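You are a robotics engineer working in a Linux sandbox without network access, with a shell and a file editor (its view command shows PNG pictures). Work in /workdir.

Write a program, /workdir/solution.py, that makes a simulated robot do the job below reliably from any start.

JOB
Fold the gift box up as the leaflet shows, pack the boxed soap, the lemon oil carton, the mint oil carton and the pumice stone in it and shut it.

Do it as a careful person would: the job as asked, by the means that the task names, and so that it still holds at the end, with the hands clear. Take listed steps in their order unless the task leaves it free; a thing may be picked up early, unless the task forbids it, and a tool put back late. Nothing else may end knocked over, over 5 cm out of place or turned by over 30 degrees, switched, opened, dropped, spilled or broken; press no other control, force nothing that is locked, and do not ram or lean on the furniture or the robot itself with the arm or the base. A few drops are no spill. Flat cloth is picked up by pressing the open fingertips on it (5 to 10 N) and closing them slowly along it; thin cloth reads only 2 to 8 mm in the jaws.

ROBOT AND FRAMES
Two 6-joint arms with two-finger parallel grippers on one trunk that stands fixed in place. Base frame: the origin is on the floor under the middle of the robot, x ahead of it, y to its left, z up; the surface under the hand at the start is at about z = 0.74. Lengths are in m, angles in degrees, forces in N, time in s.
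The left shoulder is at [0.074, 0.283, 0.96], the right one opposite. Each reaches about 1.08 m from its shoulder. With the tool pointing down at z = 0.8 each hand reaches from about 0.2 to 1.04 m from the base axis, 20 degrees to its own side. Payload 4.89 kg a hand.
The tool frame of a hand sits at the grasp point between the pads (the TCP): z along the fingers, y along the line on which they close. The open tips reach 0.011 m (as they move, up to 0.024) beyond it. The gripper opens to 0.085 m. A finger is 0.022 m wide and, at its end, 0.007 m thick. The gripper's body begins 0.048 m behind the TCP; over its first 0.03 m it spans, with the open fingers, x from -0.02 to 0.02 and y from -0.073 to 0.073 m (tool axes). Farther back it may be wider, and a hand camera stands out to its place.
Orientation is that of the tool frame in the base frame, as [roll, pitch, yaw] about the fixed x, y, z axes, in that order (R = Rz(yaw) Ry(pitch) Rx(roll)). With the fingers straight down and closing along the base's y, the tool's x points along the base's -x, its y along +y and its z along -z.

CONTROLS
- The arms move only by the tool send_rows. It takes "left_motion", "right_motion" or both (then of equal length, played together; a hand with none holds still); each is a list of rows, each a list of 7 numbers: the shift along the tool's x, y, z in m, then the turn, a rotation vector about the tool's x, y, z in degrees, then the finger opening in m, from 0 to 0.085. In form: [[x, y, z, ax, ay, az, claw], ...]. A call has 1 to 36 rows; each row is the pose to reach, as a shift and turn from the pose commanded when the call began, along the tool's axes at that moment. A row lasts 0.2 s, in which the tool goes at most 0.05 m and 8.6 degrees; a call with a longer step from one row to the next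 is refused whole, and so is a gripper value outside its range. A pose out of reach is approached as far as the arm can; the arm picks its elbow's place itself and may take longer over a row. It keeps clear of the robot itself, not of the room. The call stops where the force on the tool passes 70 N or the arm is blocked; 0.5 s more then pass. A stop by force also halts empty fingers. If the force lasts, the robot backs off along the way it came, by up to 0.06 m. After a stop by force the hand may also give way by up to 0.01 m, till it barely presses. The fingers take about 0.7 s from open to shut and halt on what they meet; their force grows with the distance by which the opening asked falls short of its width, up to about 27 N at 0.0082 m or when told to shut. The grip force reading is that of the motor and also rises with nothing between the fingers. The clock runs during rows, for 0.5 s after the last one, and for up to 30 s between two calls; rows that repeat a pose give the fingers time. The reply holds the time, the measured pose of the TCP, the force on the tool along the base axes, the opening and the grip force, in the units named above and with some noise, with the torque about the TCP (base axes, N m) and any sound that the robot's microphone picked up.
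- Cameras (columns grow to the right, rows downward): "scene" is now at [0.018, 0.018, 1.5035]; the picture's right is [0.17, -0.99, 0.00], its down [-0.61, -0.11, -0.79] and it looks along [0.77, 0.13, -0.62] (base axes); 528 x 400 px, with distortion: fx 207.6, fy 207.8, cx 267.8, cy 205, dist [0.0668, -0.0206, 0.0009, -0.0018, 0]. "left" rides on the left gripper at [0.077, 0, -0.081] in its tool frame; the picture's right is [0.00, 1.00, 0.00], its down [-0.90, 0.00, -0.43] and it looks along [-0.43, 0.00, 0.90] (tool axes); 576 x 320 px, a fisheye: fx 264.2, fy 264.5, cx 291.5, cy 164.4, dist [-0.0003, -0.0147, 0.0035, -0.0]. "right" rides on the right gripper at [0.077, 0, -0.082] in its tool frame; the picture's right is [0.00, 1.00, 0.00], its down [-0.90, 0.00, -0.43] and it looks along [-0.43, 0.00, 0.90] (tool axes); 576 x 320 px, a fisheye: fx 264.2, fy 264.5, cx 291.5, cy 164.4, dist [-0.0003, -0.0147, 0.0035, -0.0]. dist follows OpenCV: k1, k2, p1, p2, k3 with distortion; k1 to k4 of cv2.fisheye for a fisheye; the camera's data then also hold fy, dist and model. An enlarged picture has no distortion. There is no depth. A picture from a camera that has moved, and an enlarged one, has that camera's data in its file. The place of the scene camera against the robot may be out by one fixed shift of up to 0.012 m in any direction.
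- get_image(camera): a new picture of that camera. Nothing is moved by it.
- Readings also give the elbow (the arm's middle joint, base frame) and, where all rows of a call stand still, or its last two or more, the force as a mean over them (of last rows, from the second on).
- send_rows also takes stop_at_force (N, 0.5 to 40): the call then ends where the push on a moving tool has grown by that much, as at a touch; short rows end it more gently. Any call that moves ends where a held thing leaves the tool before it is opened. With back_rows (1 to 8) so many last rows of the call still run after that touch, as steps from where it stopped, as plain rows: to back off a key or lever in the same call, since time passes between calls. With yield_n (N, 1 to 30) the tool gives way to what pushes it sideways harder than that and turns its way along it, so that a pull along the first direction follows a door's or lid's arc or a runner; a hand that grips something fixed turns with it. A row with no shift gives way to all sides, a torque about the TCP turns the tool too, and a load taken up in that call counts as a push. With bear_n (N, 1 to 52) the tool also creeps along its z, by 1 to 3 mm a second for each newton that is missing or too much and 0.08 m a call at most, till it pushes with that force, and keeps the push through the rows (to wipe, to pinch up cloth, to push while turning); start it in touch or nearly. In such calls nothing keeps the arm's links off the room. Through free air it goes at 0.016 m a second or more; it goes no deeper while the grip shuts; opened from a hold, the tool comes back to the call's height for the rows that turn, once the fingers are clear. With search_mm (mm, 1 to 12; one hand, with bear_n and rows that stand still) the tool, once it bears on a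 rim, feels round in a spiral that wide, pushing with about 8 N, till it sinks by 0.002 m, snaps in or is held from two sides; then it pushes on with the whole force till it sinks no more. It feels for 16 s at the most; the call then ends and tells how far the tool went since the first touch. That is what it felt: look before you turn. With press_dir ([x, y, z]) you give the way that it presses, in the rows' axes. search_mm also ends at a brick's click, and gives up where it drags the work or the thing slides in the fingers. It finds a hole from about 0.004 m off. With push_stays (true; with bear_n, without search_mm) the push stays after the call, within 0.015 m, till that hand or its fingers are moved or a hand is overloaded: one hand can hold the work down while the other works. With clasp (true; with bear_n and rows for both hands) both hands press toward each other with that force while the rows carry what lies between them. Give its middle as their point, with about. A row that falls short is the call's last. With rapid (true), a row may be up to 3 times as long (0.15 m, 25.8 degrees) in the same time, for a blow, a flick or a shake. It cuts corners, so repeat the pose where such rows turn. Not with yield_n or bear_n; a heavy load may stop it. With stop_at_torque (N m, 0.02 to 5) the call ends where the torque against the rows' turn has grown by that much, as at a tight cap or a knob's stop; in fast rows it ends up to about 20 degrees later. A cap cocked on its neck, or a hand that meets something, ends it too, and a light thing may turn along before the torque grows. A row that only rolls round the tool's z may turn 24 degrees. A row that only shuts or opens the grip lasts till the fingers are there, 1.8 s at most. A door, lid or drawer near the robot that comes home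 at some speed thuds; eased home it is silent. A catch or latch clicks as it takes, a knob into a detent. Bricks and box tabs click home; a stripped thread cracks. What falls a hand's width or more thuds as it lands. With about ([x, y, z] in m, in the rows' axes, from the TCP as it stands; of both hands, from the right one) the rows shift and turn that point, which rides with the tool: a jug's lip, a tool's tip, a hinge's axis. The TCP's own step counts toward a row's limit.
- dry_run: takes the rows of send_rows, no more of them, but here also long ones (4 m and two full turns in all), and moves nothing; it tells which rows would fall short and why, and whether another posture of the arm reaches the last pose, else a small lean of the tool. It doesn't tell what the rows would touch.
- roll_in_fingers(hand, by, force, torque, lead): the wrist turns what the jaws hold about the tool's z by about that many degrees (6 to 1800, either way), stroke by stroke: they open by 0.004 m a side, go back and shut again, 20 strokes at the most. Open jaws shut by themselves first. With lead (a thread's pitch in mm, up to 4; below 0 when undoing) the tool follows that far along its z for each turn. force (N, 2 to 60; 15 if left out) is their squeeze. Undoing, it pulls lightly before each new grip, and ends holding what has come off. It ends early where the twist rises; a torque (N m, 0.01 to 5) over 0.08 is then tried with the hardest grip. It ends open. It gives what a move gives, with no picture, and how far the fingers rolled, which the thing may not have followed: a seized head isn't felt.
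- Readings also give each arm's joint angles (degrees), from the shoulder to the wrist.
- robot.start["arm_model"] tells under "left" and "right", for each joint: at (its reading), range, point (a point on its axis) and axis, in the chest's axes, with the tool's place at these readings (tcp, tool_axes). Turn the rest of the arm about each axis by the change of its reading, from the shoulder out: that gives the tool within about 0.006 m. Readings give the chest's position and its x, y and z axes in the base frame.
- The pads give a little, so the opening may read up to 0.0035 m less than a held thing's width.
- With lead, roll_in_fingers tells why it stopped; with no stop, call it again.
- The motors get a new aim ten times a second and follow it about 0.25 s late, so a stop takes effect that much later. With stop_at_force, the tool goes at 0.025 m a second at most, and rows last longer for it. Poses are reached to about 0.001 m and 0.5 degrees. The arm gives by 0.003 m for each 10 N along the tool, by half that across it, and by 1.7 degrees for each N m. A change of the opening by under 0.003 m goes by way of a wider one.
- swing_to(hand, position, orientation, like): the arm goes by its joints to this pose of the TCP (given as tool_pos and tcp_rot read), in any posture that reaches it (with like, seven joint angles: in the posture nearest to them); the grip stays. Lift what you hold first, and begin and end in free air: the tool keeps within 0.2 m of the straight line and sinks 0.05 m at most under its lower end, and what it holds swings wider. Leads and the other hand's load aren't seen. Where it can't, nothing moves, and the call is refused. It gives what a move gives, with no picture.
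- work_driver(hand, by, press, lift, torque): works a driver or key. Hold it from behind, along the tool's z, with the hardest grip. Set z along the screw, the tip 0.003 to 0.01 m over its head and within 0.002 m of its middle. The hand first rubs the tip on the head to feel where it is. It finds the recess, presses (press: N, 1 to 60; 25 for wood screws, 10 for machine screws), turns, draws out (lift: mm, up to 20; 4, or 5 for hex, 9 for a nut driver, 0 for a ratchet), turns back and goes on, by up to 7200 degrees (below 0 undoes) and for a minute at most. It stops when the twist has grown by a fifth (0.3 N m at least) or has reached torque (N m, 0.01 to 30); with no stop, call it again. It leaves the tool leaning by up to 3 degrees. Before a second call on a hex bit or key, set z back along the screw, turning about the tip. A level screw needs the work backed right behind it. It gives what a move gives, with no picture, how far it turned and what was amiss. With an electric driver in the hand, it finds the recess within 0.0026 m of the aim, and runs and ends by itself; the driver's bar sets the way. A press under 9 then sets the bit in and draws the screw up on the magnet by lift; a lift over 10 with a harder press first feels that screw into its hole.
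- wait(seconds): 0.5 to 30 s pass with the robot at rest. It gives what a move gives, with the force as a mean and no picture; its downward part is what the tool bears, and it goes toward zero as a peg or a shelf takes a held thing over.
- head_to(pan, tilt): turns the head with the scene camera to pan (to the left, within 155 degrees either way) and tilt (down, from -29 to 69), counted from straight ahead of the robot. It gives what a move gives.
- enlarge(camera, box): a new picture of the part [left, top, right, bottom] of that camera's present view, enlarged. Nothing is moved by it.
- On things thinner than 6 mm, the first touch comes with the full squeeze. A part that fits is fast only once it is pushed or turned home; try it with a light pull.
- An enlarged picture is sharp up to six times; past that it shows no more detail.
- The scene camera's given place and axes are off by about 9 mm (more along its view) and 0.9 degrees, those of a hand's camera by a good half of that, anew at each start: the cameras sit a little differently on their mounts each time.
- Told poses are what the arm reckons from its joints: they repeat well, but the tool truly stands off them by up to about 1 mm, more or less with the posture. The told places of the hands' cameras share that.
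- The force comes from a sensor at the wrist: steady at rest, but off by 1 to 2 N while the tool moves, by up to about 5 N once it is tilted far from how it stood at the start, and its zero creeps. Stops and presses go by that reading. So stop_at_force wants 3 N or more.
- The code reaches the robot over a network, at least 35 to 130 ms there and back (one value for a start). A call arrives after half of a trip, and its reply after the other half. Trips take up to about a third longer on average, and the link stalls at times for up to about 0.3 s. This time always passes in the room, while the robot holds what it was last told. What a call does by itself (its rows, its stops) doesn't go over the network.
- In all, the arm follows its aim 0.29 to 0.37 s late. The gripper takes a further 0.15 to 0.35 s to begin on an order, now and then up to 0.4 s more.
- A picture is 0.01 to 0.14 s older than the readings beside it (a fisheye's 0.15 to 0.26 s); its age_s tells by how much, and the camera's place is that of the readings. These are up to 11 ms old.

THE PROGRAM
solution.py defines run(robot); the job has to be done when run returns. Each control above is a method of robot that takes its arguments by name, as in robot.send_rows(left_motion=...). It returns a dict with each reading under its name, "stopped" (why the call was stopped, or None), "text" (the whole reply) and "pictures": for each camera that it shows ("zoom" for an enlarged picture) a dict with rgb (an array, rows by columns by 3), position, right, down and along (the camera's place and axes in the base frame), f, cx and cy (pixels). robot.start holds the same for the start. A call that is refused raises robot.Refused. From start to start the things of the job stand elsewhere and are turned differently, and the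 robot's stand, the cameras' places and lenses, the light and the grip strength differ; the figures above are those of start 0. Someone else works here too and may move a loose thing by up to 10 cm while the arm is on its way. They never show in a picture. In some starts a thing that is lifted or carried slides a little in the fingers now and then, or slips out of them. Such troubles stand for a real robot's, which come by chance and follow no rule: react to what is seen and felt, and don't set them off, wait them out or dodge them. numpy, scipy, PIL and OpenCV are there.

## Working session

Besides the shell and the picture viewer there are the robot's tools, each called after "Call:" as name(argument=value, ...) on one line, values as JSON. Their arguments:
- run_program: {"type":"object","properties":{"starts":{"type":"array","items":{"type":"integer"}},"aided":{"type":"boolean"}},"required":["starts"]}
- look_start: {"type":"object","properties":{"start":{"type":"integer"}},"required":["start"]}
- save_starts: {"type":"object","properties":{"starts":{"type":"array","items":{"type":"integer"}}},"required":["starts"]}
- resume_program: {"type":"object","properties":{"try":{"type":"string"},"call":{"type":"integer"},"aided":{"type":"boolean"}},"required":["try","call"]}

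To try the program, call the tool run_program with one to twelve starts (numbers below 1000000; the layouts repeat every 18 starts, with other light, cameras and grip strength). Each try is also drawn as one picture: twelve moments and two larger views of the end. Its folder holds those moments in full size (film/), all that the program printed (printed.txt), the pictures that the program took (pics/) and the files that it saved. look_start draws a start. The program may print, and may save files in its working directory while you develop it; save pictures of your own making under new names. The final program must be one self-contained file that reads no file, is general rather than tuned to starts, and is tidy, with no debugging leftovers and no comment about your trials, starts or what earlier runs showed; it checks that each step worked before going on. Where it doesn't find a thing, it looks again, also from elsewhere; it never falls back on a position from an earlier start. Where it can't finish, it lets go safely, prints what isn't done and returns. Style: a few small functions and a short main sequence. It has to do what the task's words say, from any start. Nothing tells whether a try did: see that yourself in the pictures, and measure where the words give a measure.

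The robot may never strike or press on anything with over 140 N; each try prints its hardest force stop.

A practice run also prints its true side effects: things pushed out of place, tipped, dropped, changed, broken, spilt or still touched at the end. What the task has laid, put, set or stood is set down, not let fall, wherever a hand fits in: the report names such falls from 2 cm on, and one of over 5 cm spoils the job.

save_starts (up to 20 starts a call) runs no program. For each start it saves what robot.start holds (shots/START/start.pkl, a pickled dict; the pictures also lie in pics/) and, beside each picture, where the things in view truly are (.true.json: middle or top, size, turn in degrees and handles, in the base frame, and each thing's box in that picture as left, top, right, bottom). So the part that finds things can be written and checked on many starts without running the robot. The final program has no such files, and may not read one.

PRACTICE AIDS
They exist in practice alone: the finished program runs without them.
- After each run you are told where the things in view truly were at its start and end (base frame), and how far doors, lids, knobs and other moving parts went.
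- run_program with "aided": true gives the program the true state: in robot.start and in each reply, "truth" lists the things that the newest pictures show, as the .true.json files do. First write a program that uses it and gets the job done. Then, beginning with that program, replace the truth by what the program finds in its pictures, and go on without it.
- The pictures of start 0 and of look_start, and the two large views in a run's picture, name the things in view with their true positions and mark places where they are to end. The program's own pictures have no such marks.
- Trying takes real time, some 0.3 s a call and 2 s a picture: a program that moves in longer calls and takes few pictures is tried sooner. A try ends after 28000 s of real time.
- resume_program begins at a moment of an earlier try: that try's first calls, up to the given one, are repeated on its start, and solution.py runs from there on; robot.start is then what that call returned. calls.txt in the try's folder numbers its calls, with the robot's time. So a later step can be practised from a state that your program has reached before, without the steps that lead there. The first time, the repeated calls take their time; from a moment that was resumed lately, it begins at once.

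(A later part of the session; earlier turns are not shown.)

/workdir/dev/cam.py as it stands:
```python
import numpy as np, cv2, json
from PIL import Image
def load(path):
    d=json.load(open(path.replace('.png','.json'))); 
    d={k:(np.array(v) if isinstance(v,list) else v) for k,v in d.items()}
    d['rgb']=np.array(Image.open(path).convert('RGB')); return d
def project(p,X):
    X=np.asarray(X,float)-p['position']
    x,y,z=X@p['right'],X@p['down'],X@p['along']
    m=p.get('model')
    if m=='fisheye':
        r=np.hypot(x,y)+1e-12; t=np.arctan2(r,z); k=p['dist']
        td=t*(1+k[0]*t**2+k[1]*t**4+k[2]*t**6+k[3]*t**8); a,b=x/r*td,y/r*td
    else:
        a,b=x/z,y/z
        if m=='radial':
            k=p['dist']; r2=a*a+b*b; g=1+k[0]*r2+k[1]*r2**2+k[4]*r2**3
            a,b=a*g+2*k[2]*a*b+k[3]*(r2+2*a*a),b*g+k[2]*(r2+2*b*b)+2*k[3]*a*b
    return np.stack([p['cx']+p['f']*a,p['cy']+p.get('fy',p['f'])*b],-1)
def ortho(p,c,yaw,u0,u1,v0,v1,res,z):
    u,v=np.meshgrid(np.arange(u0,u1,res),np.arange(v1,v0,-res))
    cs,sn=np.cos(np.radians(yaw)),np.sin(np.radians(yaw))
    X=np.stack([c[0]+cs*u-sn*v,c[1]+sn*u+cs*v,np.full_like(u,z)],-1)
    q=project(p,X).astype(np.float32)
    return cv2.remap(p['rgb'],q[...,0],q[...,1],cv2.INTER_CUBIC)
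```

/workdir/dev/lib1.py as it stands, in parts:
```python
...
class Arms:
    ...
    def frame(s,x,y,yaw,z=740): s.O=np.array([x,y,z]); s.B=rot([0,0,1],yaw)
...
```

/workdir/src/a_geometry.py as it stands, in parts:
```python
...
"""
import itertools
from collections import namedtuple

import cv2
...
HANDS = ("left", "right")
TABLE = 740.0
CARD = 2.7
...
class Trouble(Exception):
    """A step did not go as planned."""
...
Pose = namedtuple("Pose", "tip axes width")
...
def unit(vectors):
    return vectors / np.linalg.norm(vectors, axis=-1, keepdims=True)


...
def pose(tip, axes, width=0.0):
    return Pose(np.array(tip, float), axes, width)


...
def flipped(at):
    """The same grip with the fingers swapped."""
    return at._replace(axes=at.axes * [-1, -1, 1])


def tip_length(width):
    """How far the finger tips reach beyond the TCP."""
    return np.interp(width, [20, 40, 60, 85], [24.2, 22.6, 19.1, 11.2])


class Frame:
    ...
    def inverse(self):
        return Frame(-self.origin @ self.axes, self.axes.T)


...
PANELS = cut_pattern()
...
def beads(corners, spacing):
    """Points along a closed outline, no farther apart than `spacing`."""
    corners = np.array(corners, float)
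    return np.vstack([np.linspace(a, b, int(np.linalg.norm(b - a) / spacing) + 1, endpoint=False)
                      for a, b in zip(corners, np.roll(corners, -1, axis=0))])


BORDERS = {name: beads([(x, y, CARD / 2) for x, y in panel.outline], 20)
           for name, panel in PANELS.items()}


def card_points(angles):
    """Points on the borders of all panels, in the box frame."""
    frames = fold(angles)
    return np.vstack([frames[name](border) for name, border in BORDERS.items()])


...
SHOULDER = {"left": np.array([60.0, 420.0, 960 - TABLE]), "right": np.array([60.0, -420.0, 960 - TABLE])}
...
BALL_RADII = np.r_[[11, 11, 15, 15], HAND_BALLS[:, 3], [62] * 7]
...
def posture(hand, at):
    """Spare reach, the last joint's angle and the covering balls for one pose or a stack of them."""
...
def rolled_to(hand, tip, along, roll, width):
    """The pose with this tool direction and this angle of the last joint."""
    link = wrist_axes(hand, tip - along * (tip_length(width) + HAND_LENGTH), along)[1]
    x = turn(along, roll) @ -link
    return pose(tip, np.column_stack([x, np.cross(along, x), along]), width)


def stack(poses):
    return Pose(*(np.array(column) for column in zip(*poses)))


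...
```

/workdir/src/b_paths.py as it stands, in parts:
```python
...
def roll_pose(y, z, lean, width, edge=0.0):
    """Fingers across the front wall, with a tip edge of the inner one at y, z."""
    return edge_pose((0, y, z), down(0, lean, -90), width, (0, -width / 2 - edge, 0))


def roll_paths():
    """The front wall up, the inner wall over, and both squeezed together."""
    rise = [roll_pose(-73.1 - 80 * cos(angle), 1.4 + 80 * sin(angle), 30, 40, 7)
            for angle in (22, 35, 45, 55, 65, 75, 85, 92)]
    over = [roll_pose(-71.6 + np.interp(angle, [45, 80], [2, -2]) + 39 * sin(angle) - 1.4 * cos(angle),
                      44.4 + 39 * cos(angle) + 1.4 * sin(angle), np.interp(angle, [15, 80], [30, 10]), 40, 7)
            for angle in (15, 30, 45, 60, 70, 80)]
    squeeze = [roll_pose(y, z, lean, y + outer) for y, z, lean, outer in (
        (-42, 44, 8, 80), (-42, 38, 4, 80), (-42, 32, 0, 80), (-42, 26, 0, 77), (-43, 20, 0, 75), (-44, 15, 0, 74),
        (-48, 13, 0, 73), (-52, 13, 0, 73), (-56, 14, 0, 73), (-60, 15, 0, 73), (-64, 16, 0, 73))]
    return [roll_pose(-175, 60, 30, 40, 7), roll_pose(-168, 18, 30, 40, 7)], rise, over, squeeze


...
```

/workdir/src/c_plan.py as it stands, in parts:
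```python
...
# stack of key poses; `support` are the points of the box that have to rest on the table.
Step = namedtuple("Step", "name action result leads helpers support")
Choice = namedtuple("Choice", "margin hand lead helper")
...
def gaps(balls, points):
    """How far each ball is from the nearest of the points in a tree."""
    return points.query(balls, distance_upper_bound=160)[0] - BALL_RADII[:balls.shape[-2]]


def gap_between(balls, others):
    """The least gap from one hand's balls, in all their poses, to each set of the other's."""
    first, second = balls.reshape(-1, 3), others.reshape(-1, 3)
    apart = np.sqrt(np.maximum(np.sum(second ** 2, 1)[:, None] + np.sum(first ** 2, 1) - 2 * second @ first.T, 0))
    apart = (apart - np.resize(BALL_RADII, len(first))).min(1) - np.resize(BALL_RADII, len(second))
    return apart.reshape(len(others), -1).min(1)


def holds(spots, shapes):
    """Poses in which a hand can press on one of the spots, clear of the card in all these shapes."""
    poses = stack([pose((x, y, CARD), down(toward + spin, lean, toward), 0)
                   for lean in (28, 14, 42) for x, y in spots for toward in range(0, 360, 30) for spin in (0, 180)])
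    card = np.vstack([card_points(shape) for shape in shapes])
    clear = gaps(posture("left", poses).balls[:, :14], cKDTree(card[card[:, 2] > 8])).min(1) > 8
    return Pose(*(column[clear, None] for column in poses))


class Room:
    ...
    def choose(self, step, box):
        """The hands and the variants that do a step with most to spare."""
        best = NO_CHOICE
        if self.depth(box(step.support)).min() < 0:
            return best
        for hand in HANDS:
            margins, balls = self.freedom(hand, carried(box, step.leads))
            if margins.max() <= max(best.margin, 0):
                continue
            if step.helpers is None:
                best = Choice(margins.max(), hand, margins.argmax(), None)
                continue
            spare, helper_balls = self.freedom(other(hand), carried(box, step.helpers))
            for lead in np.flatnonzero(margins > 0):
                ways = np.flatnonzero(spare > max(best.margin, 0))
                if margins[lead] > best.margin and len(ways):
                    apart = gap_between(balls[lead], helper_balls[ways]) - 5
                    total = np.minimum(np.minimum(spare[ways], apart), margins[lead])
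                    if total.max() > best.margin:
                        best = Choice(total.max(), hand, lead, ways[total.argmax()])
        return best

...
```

```bash
cd /workdir; python3 - <<'EOF'
s=open('src/c_plan.py').read()
s=s.replace('''Step = namedtuple("Step", "name action result leads helpers support")''','''Step = namedtuple("Step", "name action result leads helpers support hands")''')
s=s.replace(".min(1) > 8\n",".min(1) > 2\n").replace("helper_balls[ways]) - 5","helper_balls[ways])").replace("        for hand in HANDS:\n            margins","        for hand in step.hands:\n            margins")
open('src/c_plan.py','w').write(s)
s=open('src/b_paths.py').read()
s=s.replace("for angle in (22, 35, 45","for angle in (28, 35, 45").replace("roll_pose(-175, 60, 30, 40, 7), roll_pose(-168, 18, 30, 40, 7)","roll_pose(-168, 85, 30, 40, 7), roll_pose(-165, 38, 30, 40, 7)")
open('src/b_paths.py','w').write(s)
s=open('src/a_geometry.py').read()
s=s.replace('''BORDERS = {name: beads([(x, y, CARD / 2) for x, y in panel.outline], 20)
           for name, panel in PANELS.items()}
''','''def dots(outline):
    """Points all over a panel."""
    border = beads([(x, y, CARD / 2) for x, y in outline], 20)
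    middle = border.mean(0)
    return np.vstack([border, (middle + 0.65 * (border - middle))[::2], (middle + 0.3 * (border - middle))[::4]])


DOTS = {name: dots(panel.outline) for name, panel in PANELS.items()}
''').replace('"""Points on the borders of all panels, in the box frame."""','"""Points on all panels, in the box frame."""').replace("frames[name](border) for name, border in BORDERS.items()","frames[name](points) for name, points in DOTS.items()")
s=s.replace("import itertools\n","import itertools\nimport re\n")
open('src/a_geometry.py','w').write(s)
EOF
cat > src/d_motion.py <<'EOF'


# ---------------------------------------------------------------- moving the arms

def between(start, end, part):
    twist = Rotation.from_matrix(start.axes.T @ end.axes).as_rotvec()
    return Pose(start.tip + part * (end.tip - start.tip), start.axes @ Rotation.from_rotvec(part * twist).as_matrix(),
                start.width + part * (end.width - start.width))


def tcp(at):
    return at.tip - at.axes[:, 2] * tip_length(at.width)


def rows_needed(start, end, stride):
    shift = max(np.linalg.norm(end.tip - start.tip), np.linalg.norm(tcp(end) - tcp(start)))
    twist = np.degrees(Rotation.from_matrix(start.axes.T @ end.axes).magnitude())
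    return max(1, int(np.ceil(max(shift / stride, twist / min(8, 2 * stride)) - 1e-6)))


def row(start, end):
    twist = Rotation.from_matrix(start.axes.T @ end.axes).as_rotvec(degrees=True)
    shift = (tcp(end) - tcp(start)) @ start.axes / 1000
    return [float(value) for value in (*shift, *twist, np.clip(end.width, 0, 85) / 1000)]


class Arms:
    """Sends paths to the robot and keeps track of the poses it has been told."""

    def __init__(self, robot):
        self.robot, self.reply, self.heard = robot, robot.start, ""
        self.told = {hand: pose(Z, None, min(85, self.width(hand))) for hand in HANDS}
        self.told = {hand: self.measured(hand) for hand in HANDS}

    def width(self, hand):
        return 1000 * self.reply[f"{hand}_width"]

    def force(self, hand):
        return np.array(self.reply.get(f"{hand}_mean force") or self.reply[f"{hand}_ft_force"])

    def measured(self, hand):
        axes = Rotation.from_euler("xyz", self.reply[f"{hand}_tcp_rot"], degrees=True).as_matrix()
        width = self.told[hand].width
        return pose(1000 * np.array(self.reply[f"{hand}_tool_pos"]) - Z * TABLE + axes[:, 2] * tip_length(width),
                    axes, width)

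    def wait(self, seconds):
        self.reply = self.robot.wait(seconds=seconds)

    def move(self, paths, stride, carrying=False, **options):
        """Plays equally long paths, at most `stride` mm a row.  Tells whether a touch ended them."""
        rows, last = {hand: [] for hand in paths}, dict(self.told)
        for ends in zip(*paths.values()):
            count = max(rows_needed(last[hand], end, stride) for hand, end in zip(paths, ends))
            for hand, end in zip(paths, ends):
                rows[hand] += [between(last[hand], end, part / count) for part in range(1, count + 1)]
                last[hand] = end
        while all(rows.values()):
            sent = {hand: rest[:36] for hand, rest in rows.items()}
            self.reply = self.robot.send_rows(**options, **{
                f"{hand}_motion": [row(self.told[hand], at) for at in part] for hand, part in sent.items()})
            self.heard += str(self.reply.get("heard") or "")
            self.told.update({hand: part[-1] for hand, part in sent.items()})
            stopped = self.reply["stopped"]
            if stopped:
                return self.after_stop(stopped, rows, stride, carrying, options)
            if "out of reach" in self.reply["text"]:
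                self.told = {hand: self.measured(hand) for hand in HANDS}
                raise Trouble("a pose was out of reach")
            rows = {hand: rest[36:] for hand, rest in rows.items()}
        return False

    def after_stop(self, stopped, rows, stride, carrying, options):
        """Card that slides off the fingers also stops a call; then the rest of it is played."""
        done = re.search(r"row (\d+)", stopped)
        done = int(done.group(1)) if done else 1
        for hand, rest in rows.items():
            self.told[hand] = rest[min(done, len(rest)) - 1]
        self.told = {hand: self.measured(hand) for hand in HANDS}
        if "as was asked" in stopped:
            return True
        if carrying or "left the tool" not in stopped:
            raise Trouble(stopped)
        return self.move({hand: rest[min(done, len(rest) - 1):] for hand, rest in rows.items()}, stride, **options)

    def press(self, hand, direction, newtons, seconds, **options):
        """Pushes with a set force from where the hand stands."""
        at = self.told[hand]
        self.move({hand: [at] * round(5 * seconds)}, 5, bear_n=newtons,
                  press_dir=[float(value) for value in direction @ at.axes], **options)
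        self.told[hand] = self.measured(hand)

    def settle(self, hand):
        """In free air, where a hand follows its orders, takes out what pressing has added to them."""
        told, measured = self.told[hand], self.measured(hand)
        part = 0.9 if np.linalg.norm(measured.tip - told.tip) > 1.5 else 0.3
        self.told[hand] = between(told, measured, part)


class Hand:
    """One arm, commanded in a frame of the box, with its fingers either way round."""

    def __init__(self, arms, name, frame, flip=False):
        self.arms, self.name, self.frame, self.flip = arms, name, frame, flip

    def within(self, frame):
        return Hand(self.arms, self.name, self.frame(frame), self.flip)

    def world(self, path):
        return [self.frame(flipped(at) if self.flip else at) for at in path]

    def local(self, at):
        return self.frame.inverse()(flipped(at) if self.flip else at)

    def where(self):
        return self.local(self.arms.measured(self.name))

    def force(self):
        return self.arms.force(self.name) @ self.frame.axes

    def go(self, path, stride, **options):
        return self.arms.move({self.name: self.world(path)}, stride, **options)

    def fly(self, path, stride=20, **options):
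        """A move that ends in free air."""
        self.go(path, stride, **options)
        self.arms.settle(self.name)

    def touch(self, at, stride, newtons=3):
        """Goes toward a pose and tells whether something stopped it."""
        return self.go([at], stride, stop_at_force=newtons)

    def press(self, direction, newtons, seconds, **options):
        self.arms.press(self.name, self.frame.axes @ direction, newtons, seconds, **options)

    def grip(self, width):
        """Sets the opening, with the TCP kept still, and returns what it then reads."""
        at = self.arms.told[self.name]
        at = pose(tcp(at) + at.axes[:, 2] * tip_length(width), at.axes, width)
        self.arms.move({self.name: [at] * 5}, 20)
        return self.arms.width(self.name)


def sweep(hand, stops):
    """Poses from stop to stop, with the last joint turning evenly and so within its range."""
    path = []
    for start, end in zip(stops, stops[1:]):
        rolls = posture(hand, stack([start, end])).roll
        tilt = np.degrees(np.linalg.norm(end.axes[:, 2] - start.axes[:, 2]))
        count = int(max(np.linalg.norm(end.tip - start.tip) / 36, (np.ptp(rolls) + tilt) / 7)) + 1
        for part in np.arange(1, count + 1) / count:
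            def mix(first, second):
                return first + part * (second - first)
            path.append(rolled_to(hand, mix(start.tip, end.tip), unit(mix(start.axes[:, 2], end.axes[:, 2])),
                                  mix(*rolls), mix(start.width, end.width)))
    return path


def free_way(hand, start, end, things, other_balls):
    """A path through the air that keeps clear of the things and the other arm, or None."""
    def clearance(path):
        slack, _, balls = posture(hand, stack(path))
        return np.min([slack + 5, gaps(balls, things).min(1), gap_between(other_balls, balls),
                       (balls[..., 2] - BALL_RADII).min(1)], axis=0)

    needed = min(15, clearance([start, end]).min() - 1)
    random = np.random.default_rng(0)
    for attempt in range(300):
        stops = [start, end]
        if attempt:
            homeward = unit((SHOULDER[hand] - end.tip) * [1, 1, 0])
            spread = min(20 + 2 * attempt, 130)
            detours = [random.normal(0, spread, 3) * [1, 1, 0.5] + (Z + homeward / 2) * spread for _ in stops]
            stops[1:1] = [at._replace(tip=at.tip + detour) for at, detour in zip(stops, detours)]
        path = sweep(hand, stops)
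        if clearance(path).min() >= needed:
            return path
    return None
EOF
cat > /tmp/a.py <<'EOF'
import sys; sys.path.insert(0,'dev')
from cam import *
out=[]
for i in (0,3,9,7):
    p=load(f'shots/{i}/pics/000_scene.png'); out.append(p['rgb'])
Image.fromarray(np.vstack([np.hstack(out[:2]),np.hstack(out[2:])])).resize((1584,1200)).save('dev/o.png')
EOF
python3 /tmp/a.py
```

```text
(no output)
```

View /workdir/dev/o.png

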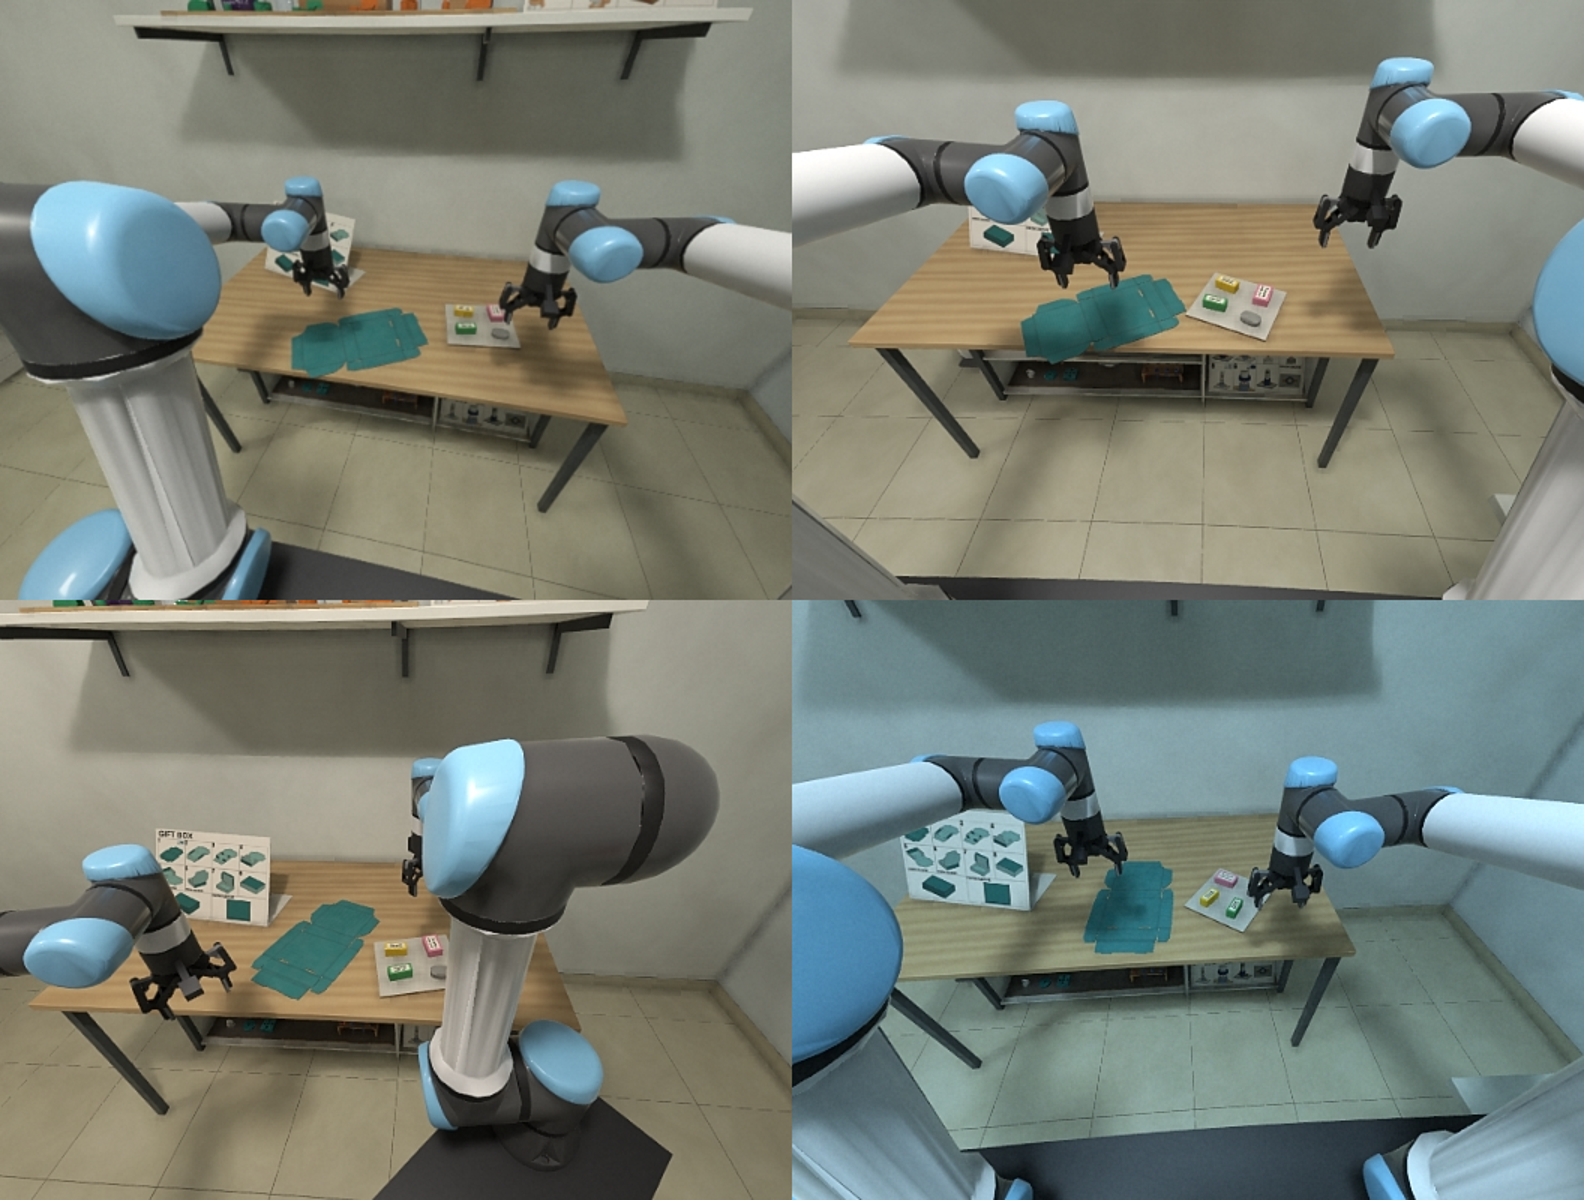

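```bash
cd /workdir; ls -la . src dev; wc -l src/*.py
```

```text
.:
total 52
drwxr-xr-x  8 agent agent  4096 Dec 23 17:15 .
drwxr-xr-x 22 root  root   4096 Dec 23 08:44 ..
drwxr-xr-x  2 agent agent  4096 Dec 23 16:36 dev
drwxr-xr-x  2 agent agent  4096 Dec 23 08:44 pics
drwxr-xr-x 44 agent agent  4096 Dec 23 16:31 runs
drwxr-xr-x 20 agent agent  4096 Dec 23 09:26 shots
-rw-r--r--  1 agent agent 13040 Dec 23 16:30 solution.py
drwxr-xr-x  2 agent agent  4096 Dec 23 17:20 src
drwxr-xr-x  3 agent agent  4096 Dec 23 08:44 start0

dev:
total 8416
drwxr-xr-x 2 agent agent    4096 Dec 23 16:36 .
drwxr-xr-x 8 agent agent    4096 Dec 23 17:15 ..
-rw-r--r-- 1 agent agent    1154 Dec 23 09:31 cam.py
-rw-r--r-- 1 agent agent     580 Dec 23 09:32 geo.py
-rw-r--r-- 1 agent agent     766 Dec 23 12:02 lay.py
-rw-r--r-- 1 agent agent 2212832 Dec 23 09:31 leaf.png
-rw-r--r-- 1 agent agent    1585 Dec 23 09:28 lib0.py
-rw-r--r-- 1 agent agent    5562 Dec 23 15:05 lib1.py
-rw-r--r-- 1 agent agent     816 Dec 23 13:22 m1.py
-rw-r--r-- 1 agent agent     149 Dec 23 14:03 m2.py
-rw-r--r-- 1 agent agent    1121 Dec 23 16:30 m3.py
-rw-r--r-- 1 agent agent    1121 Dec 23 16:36 m_close_ok.py
-rw-r--r-- 1 agent agent 1844956 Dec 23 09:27 mont.png
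-rw-r--r-- 1 agent agent     586 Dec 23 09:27 mont.py
-rw-r--r-- 1 agent agent 1850272 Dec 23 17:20 o.png
-rw-r--r-- 1 agent agent  781542 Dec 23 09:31 o014.png
-rw-r--r-- 1 agent agent  536594 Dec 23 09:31 o019.png
-rw-r--r-- 1 agent agent  710368 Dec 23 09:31 o023.png
-rw-r--r-- 1 agent agent  592153 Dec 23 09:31 o028.png
-rw-r--r-- 1 agent agent    2160 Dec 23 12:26 ops1.py
-rw-r--r-- 1 agent agent    1200 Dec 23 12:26 ops2.py
-rw-r--r-- 1 agent agent    4004 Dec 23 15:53 ops3.py
-rw-r--r-- 1 agent agent    2353 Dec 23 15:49 ops4.py
-rw-r--r-- 1 agent agent     694 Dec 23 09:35 sheet.py

src:
total 48
drwxr-xr-x 2 agent agent 4096 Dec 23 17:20 .
drwxr-xr-x 8 agent agent 4096 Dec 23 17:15 ..
-rw-r--r-- 1 agent agent 9324 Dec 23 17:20 a_geometry.py
-rw-r--r-- 1 agent agent 6095 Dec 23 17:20 b_paths.py
-rw-r--r-- 1 agent agent 5742 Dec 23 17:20 c_plan.py
-rw-r--r-- 1 agent agent 8142 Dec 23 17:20 d_motion.py
-rw-r--r-- 1 agent agent 3011 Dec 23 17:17 e_steps.py
  250 src/a_geometry.py
  129 src/b_paths.py
  120 src/c_plan.py
  178 src/d_motion.py
   52 src/e_steps.py
  729 total
```

```bash
cd /workdir; cat src/a_geometry.py src/b_paths.py
```

```text
"""Fold a flat mailer box, pack four goods in it and shut it, with two arms.

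Lengths are in mm, angles in degrees.  The world frame is the robot's base frame
with z counted from the table top.  The box frame lies in the middle of the box's
floor, with x along the front wall and y toward the lid.
"""
import itertools
import re
from collections import namedtuple

import cv2
import numpy as np
from scipy import ndimage
from scipy.spatial import cKDTree
from scipy.spatial.transform import Rotation

HANDS = ("left", "right")
TABLE = 740.0
CARD = 2.7
X, Y, Z = np.eye(3)


class Trouble(Exception):
    """A step did not go as planned."""


# ---------------------------------------------------------------- geometry

# A hand's pose: the middle between its finger tips, its axes and its opening.
Pose = namedtuple("Pose", "tip axes width")


def cos(angle):
    return np.cos(np.radians(angle))


def sin(angle):
    return np.sin(np.radians(angle))


def bearing(vector):
    return np.degrees(np.arctan2(vector[1], vector[0]))


def wrap(angle, period=360):
    return (angle + period / 2) % period - period / 2


def heading(angle):
    return np.array([cos(angle), sin(angle), 0.0])


def unit(vectors):
    return vectors / np.linalg.norm(vectors, axis=-1, keepdims=True)


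def turn(axis, angle):
    return Rotation.from_rotvec(np.asarray(axis, float) * angle, degrees=True).as_matrix()


def down(yaw, lean=0.0, toward=None):
    """Axes of a hand that points down with its x along yaw and then leans over."""
    toward = yaw if toward is None else toward
    return turn(heading(toward + 90), lean) @ turn(Z, yaw) @ np.diag([1.0, -1.0, -1.0])


def pose(tip, axes, width=0.0):
    return Pose(np.array(tip, float), axes, width)


def edge_pose(point, axes, width, edge):
    """The pose that puts `edge` (tool axes, from between the tips) on `point`."""
    return pose(np.asarray(point, float) - axes @ np.asarray(edge, float), axes, width)


def backed(at, distance):
    return at._replace(tip=at.tip - at.axes[:, 2] * distance)


def raised(at, height):
    return at._replace(tip=at.tip + Z * height)


def opened(at, width):
    return at._replace(width=width)


def flipped(at):
    """The same grip with the fingers swapped."""
    return at._replace(axes=at.axes * [-1, -1, 1])


def tip_length(width):
    """How far the finger tips reach beyond the TCP."""
    return np.interp(width, [20, 40, 60, 85], [24.2, 22.6, 19.1, 11.2])


class Frame:
    """A rigid placement; called on points, a pose or a frame, it carries them along."""

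    def __init__(self, origin=(0, 0, 0), axes=np.eye(3)):
        self.origin, self.axes = np.array(origin, float), axes

    def __call__(self, thing):
        if isinstance(thing, Pose):
            return Pose(self(thing.tip), self.axes @ thing.axes, thing.width)
        if isinstance(thing, Frame):
            return Frame(self(thing.origin), self.axes @ thing.axes)
        return np.asarray(thing, float) @ self.axes.T + self.origin

    def inverse(self):
        return Frame(-self.origin @ self.axes, self.axes.T)


def on_table(x, y, yaw):
    return Frame((x, y, 0), turn(Z, yaw))


# ---------------------------------------------------------------- the box

Panel = namedtuple("Panel", "parent hinge outward outline")


def mirrored(half):
    return half + [(-x, y) for x, y in half[::-1]]


def cut_pattern():
    """The panels of the flat blank, each after the one it is hinged to."""
    panels = {
        "floor": Panel(None, (0, 0), 0, mirrored([(91.5, -71.6), (91.5, 71.6)])),
        "front": Panel("floor", (0, -71.6), -90, mirrored([(91.5, -71.6), (91.5, -114.6)])),
        "rim": Panel("front", (0, -114.6), -90, mirrored([(89, -114.6), (89, -121.2)])),
        "inner": Panel("rim", (0, -121.2), -90, mirrored(
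            [(89, -121.2), (87, -163.5), (68, -163.5), (66, -166.5), (35, -166.5), (33, -163.5)])),
        "back": Panel("floor", (0, 71.6), 90, mirrored([(91.5, 71.6), (91.5, 114.5)])),
        "lid": Panel("back", (0, 114.5), 90, mirrored([(87, 114.5), (87, 247.5)])),
        "flap": Panel("lid", (0, 247.5), 90, mirrored([(82, 247.5), (70, 282)])),
    }
    for s, side in ((-1, "left"), (1, "right")):
        for name, parent, hinge, outward, outline in (
            ("side", "floor", (91.5, 0), 90 - 90 * s,
             [(91.5, -68.2), (134.8, -68.2), (134.8, 68.2), (91.5, 68.2)]),
            ("front ear", f"{side} side", (113, -68.2), -90,
             [(93.5, -68.2), (93.5, -122.5), (124, -122.5), (133.3, -104), (133.3, -68.2)]),
            ("back ear", f"{side} side", (113, 68.2), 90,
             [(93.5, 68.2), (93.5, 117), (124, 117), (133.3, 99), (133.3, 68.2)]),
            ("wing", "lid", (87, 191), 90 - 90 * s,
             [(87, 119), (97, 122), (110, 135), (122, 157), (122, 226), (87, 240)]),
        ):
            panels[f"{side} {name}"] = Panel(parent, (s * hinge[0], hinge[1]), outward,
                                             [(s * x, y) for x, y in outline])
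    return panels


PANELS = cut_pattern()
FLAT = dict.fromkeys(PANELS, 0.0)


def fold(angles):
    """For each panel, the frame that takes it from the flat blank to these crease angles."""
    frames = {None: Frame()}
    for name, panel in PANELS.items():
        hinge = np.array([*panel.hinge, CARD / 2])
        axes = turn(heading(panel.outward - 90), angles[name])
        frames[name] = frames[panel.parent](Frame(hinge - axes @ hinge, axes))
    return frames


def beads(corners, spacing):
    """Points along a closed outline, no farther apart than `spacing`."""
    corners = np.array(corners, float)
    return np.vstack([np.linspace(a, b, int(np.linalg.norm(b - a) / spacing) + 1, endpoint=False)
                      for a, b in zip(corners, np.roll(corners, -1, axis=0))])


def dots(outline):
    """Points all over a panel."""
    border = beads([(x, y, CARD / 2) for x, y in outline], 20)
    middle = border.mean(0)
    return np.vstack([border, (middle + 0.65 * (border - middle))[::2], (middle + 0.3 * (border - middle))[::4]])


DOTS = {name: dots(panel.outline) for name, panel in PANELS.items()}


def card_points(angles):
    """Points on all panels, in the box frame."""
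    frames = fold(angles)
    return np.vstack([frames[name](points) for name, points in DOTS.items()])


# ---------------------------------------------------------------- the arms

SHOULDER = {"left": np.array([60.0, 420.0, 960 - TABLE]), "right": np.array([60.0, -420.0, 960 - TABLE])}
INWARD = {"left": -1, "right": 1}
UPPER_ARM, FOREARM, WRIST_SIDE, WRIST_LINK, HAND_LENGTH = 425.0, 392.0, 134.0, 100.0, 242.0

# Balls that cover a hand and its wrist: x, y, z from the TCP and the radius.
HAND_BALLS = np.array([
    [0, 0, -44, 26], [0, 42, -48, 25], [0, -42, -48, 25], [0, 0, -90, 40], [0, 0, -135, 43],
    [0, 0, -185, 48], [80, 0, -78, 25], [52, 0, -85, 15], [-38, 0, -76, 26], [0, 0, -242, 62]], float)
BALL_RADII = np.r_[[11, 11, 15, 15], HAND_BALLS[:, 3], [62] * 7]

Posture = namedtuple("Posture", "slack roll balls")


def wrist_axes(hand, wrist, along):
    """For a wrist point and a tool direction: the arm's sideways axis and its last link."""
    offset = (wrist - SHOULDER[hand]) * [1, 1, 0]
    distance = np.maximum(np.linalg.norm(offset, axis=-1), WRIST_SIDE + 1)
    pan = np.arctan2(offset[..., 1], offset[..., 0]) - INWARD[hand] * np.arcsin(WRIST_SIDE / distance)
    across = np.stack([-np.sin(pan), np.cos(pan), 0 * pan], axis=-1)
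    return across, unit(np.cross(along, across))


def posture(hand, at):
    """Spare reach, the last joint's angle and the covering balls for one pose or a stack of them."""
    width = np.asarray(at.width, float)[..., None]
    x, y, z = (at.axes[..., i] for i in range(3))
    tcp = at.tip - z * tip_length(width)
    wrist = tcp - z * HAND_LENGTH
    across, link = wrist_axes(hand, wrist, z)
    joint = wrist - link * WRIST_LINK
    span = joint - across * INWARD[hand] * WRIST_SIDE - SHOULDER[hand]
    length = np.linalg.norm(span, axis=-1, keepdims=True)
    ahead = (length ** 2 + UPPER_ARM ** 2 - FOREARM ** 2) / (2 * length)
    elbow = unit(span) * ahead + np.cross(unit(span), across) * np.sqrt(np.maximum(UPPER_ARM ** 2 - ahead ** 2, 0))
    balls = [at.tip + y * s * (width / 2 + out) - z * back for out, back in ((2, 11), (8, 30)) for s in (-1, 1)]
    balls += [tcp + at.axes @ ball[:3] for ball in HAND_BALLS]
    balls += [joint - link * 15, wrist - link * 50, joint - across * INWARD[hand] * 67]
    balls += [SHOULDER[hand] + span + (elbow - span) * part for part in (0, 0.25, 0.5, 0.75)]
    roll = np.degrees(np.arctan2(np.sum(np.cross(x, link) * z, axis=-1), -np.sum(x * link, axis=-1)))
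    return Posture(UPPER_ARM + FOREARM - length[..., 0], roll, np.stack(balls, axis=-2))


def rolled_to(hand, tip, along, roll, width):
    """The pose with this tool direction and this angle of the last joint."""
    link = wrist_axes(hand, tip - along * (tip_length(width) + HAND_LENGTH), along)[1]
    x = turn(along, roll) @ -link
    return pose(tip, np.column_stack([x, np.cross(along, x), along]), width)


def stack(poses):
    return Pose(*(np.array(column) for column in zip(*poses)))


def carried(frame, poses):
    """A stack of poses, carried along by a frame."""
    return Pose(frame(poses.tip), frame.axes @ poses.axes, poses.width)


# ---------------------------------------------------------------- hand paths, in the box frame

LIFT_WIDTH = 40.0
FINGER_HALF = 11.0
SKEW = 4.0


def panel_frame(name):
    """On the panel's crease, with x toward its free edge."""
    panel = PANELS[name]
    return on_table(*panel.hinge, panel.outward)


def corner_at(x, z, side, roll=0.0, yaw=0.0, lean=0.0, height=0.0):
    """Open fingers before a panel's free edge, with the inner corner of one of them at x, z."""
    axes = turn(Y, lean) @ turn(Z, yaw) @ turn(X, roll) @ down(0)
    return edge_pose((x, 26 * side, z), axes, LIFT_WIDTH, (-FINGER_HALF, -26 * side, -height))


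def lift_path(length, edge, level):
    """One finger presses on the edge and drags it up; then the other, still low, gets under it."""
    def pressing(rise):
        return edge - 4 - length + np.sqrt(length ** 2 - rise ** 2)
    path = [corner_at(edge - 3.5, level, 1, yaw=SKEW)] * 2
    path += [corner_at(pressing(rise), level + rise, 1, 1.1 * rise, SKEW) for rise in (2.5, 5, 7.5, 10)]
    return path + [corner_at(pressing(10) + back, level + 10, 1, 11, yaw)
                   for yaw, back in ((2, 0), (0, 0), (-2, 1), (-SKEW, 3))]


def carry_path(length, edge, level):
    """The lifted edge rides on the second finger while the hand squares up and leans out."""
    first, last = (16, 60) if length < 60 else (8, 40)
    path = []
    for part in np.linspace(0, 1, 11):
        angle = first + part * (last - first)
        radius = length - 3.5 + part * (2.2 if length < 60 else -5.5)
        skew = min(1, 2.2 * (1 - part))
        path.append(corner_at(edge - length + radius * cos(angle), level + radius * sin(angle), -1,
                              11 * skew, -SKEW * skew, min(25, 4 + 44 * part), 9))
    return path


def push_pose(length, angle, shift=0.0):
    """Both finger tips on the outer face of a panel that stands at this angle."""
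    radius = min(length - 9, 80)
    return corner_at(shift + radius * cos(angle) + CARD / 2 * sin(angle),
                     CARD / 2 + radius * sin(angle) - CARD / 2 * cos(angle), -1, lean=25)


def ear_pose(s, t, x, y, z, lean=0.0, width=0.0):
    """At the ear on side s and end t, with the inner finger's pad at x."""
    return pose((s * (x + width / 2), t * y, z), down(-90, lean, 90 - 90 * s), width)


def ear_sweep(s, t, angle):
    """The inner finger bends the ear to this angle; the outer one backs the side wall."""
    x = 90 - 39 * sin(angle)
    return ear_pose(s, t, x, 80.5 + 39 * cos(angle), 15, 0, np.interp(angle, [110, 135], [104, 96]) - x)


def ear_paths(s, t):
    """The way down beside an ear, the push that turns it in, the overbending and the way out."""
    approach = [ear_pose(s, t, 128, 108, 75, 20), ear_pose(s, t, 125, 108, 12, 20)]
    push = [ear_pose(s, t, *at) for at in ((100, 108, 12, 20), (82, 108, 12, 20), (66, 100, 12, 12), (60, 90, 14))]
    bend = [ear_pose(s, t, 51, 90, 15, 0, 53)] * 3 + [ear_sweep(s, t, angle) for angle in range(90, 151, 6)]
    leave = [ear_sweep(s, t, angle) for angle in (138, 126, 114, 102, 90, 80)] + [ear_pose(s, t, 51, 90, 75, 0, 53)]
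    return approach, push, bend, leave


def roll_pose(y, z, lean, width, edge=0.0):
    """Fingers across the front wall, with a tip edge of the inner one at y, z."""
    return edge_pose((0, y, z), down(0, lean, -90), width, (0, -width / 2 - edge, 0))


def roll_paths():
    """The front wall up, the inner wall over, and both squeezed together."""
    rise = [roll_pose(-73.1 - 80 * cos(angle), 1.4 + 80 * sin(angle), 30, 40, 7)
            for angle in (28, 35, 45, 55, 65, 75, 85, 92)]
    over = [roll_pose(-71.6 + np.interp(angle, [45, 80], [2, -2]) + 39 * sin(angle) - 1.4 * cos(angle),
                      44.4 + 39 * cos(angle) + 1.4 * sin(angle), np.interp(angle, [15, 80], [30, 10]), 40, 7)
            for angle in (15, 30, 45, 60, 70, 80)]
    squeeze = [roll_pose(y, z, lean, y + outer) for y, z, lean, outer in (
        (-42, 44, 8, 80), (-42, 38, 4, 80), (-42, 32, 0, 80), (-42, 26, 0, 77), (-43, 20, 0, 75), (-44, 15, 0, 74),
        (-48, 13, 0, 73), (-52, 13, 0, 73), (-56, 14, 0, 73), (-60, 15, 0, 73), (-64, 16, 0, 73))]
    return [roll_pose(-168, 85, 30, 40, 7), roll_pose(-165, 38, 30, 40, 7)], rise, over, squeeze


def lid_frames(back, lid, flap=0.0):
    frames = fold({**FLAT, "back": back, "lid": lid, "flap": flap})
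    return frames["lid"], frames["flap"]


def wing_grip(s, back, width=0.0):
    """Pinching a lid wing while the back wall stands at this angle."""
    return lid_frames(back, 0)[0](pose((88.5 * s, 194.5, 15.4), down(90, 45), width))


def lid_push(back, lid, distance, lean, width=70.0):
    """The upper of two open fingers on the lid's outer face, this far from its crease."""
    point = lid_frames(back, lid)[0]((0, 114.5 + distance, 0))
    return edge_pose(point, down(180, lean, 90), width, (0, -width / 2, 0))


def lid_straddle(lid, width, backing=(0, 72.0, 36.0)):
    """One finger on the lid and the other behind the back wall."""
    frame = lid_frames(90, lid)[0]
    offset, along = backing - frame((0, 114.5, 0)), frame.axes[:, 1]
    distance = offset @ along + np.sqrt(width ** 2 - offset @ offset + (offset @ along) ** 2)
    span = along * distance - offset
    return lid_push(90, lid, distance, np.degrees(np.arctan2(span[2], -span[1])), width)


def front_push(point, lean):
    """Shut fingers that lean out over the front, with their leading edge on a point."""
    return edge_pose(point, down(-90, lean), 0, (-FINGER_HALF, 0, 0))


def flap_push(lid, flap, radius, gap=0.0):
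    return front_push(lid_frames(90, lid, flap)[1]((0, 247.5 + radius, -gap)), 18)


def lid_paths():
    """The way in under the resting lid, and the push that takes it over the box."""
    behind = pose((0, 300, 70), down(180, 60, 90), 70)
    over = [lid_push(*at) for at in ((36, 0, 120, 60), (50, 0, 115, 60), (70, 3, 110, 58),
                                     (88, 6, 100, 55), (90, 15, 75, 52), (90, 25, 62, 50))]
    return [raised(behind, 50), behind], over + [lid_straddle(lid, 70) for lid in (40, 50, 58, 62)]
```

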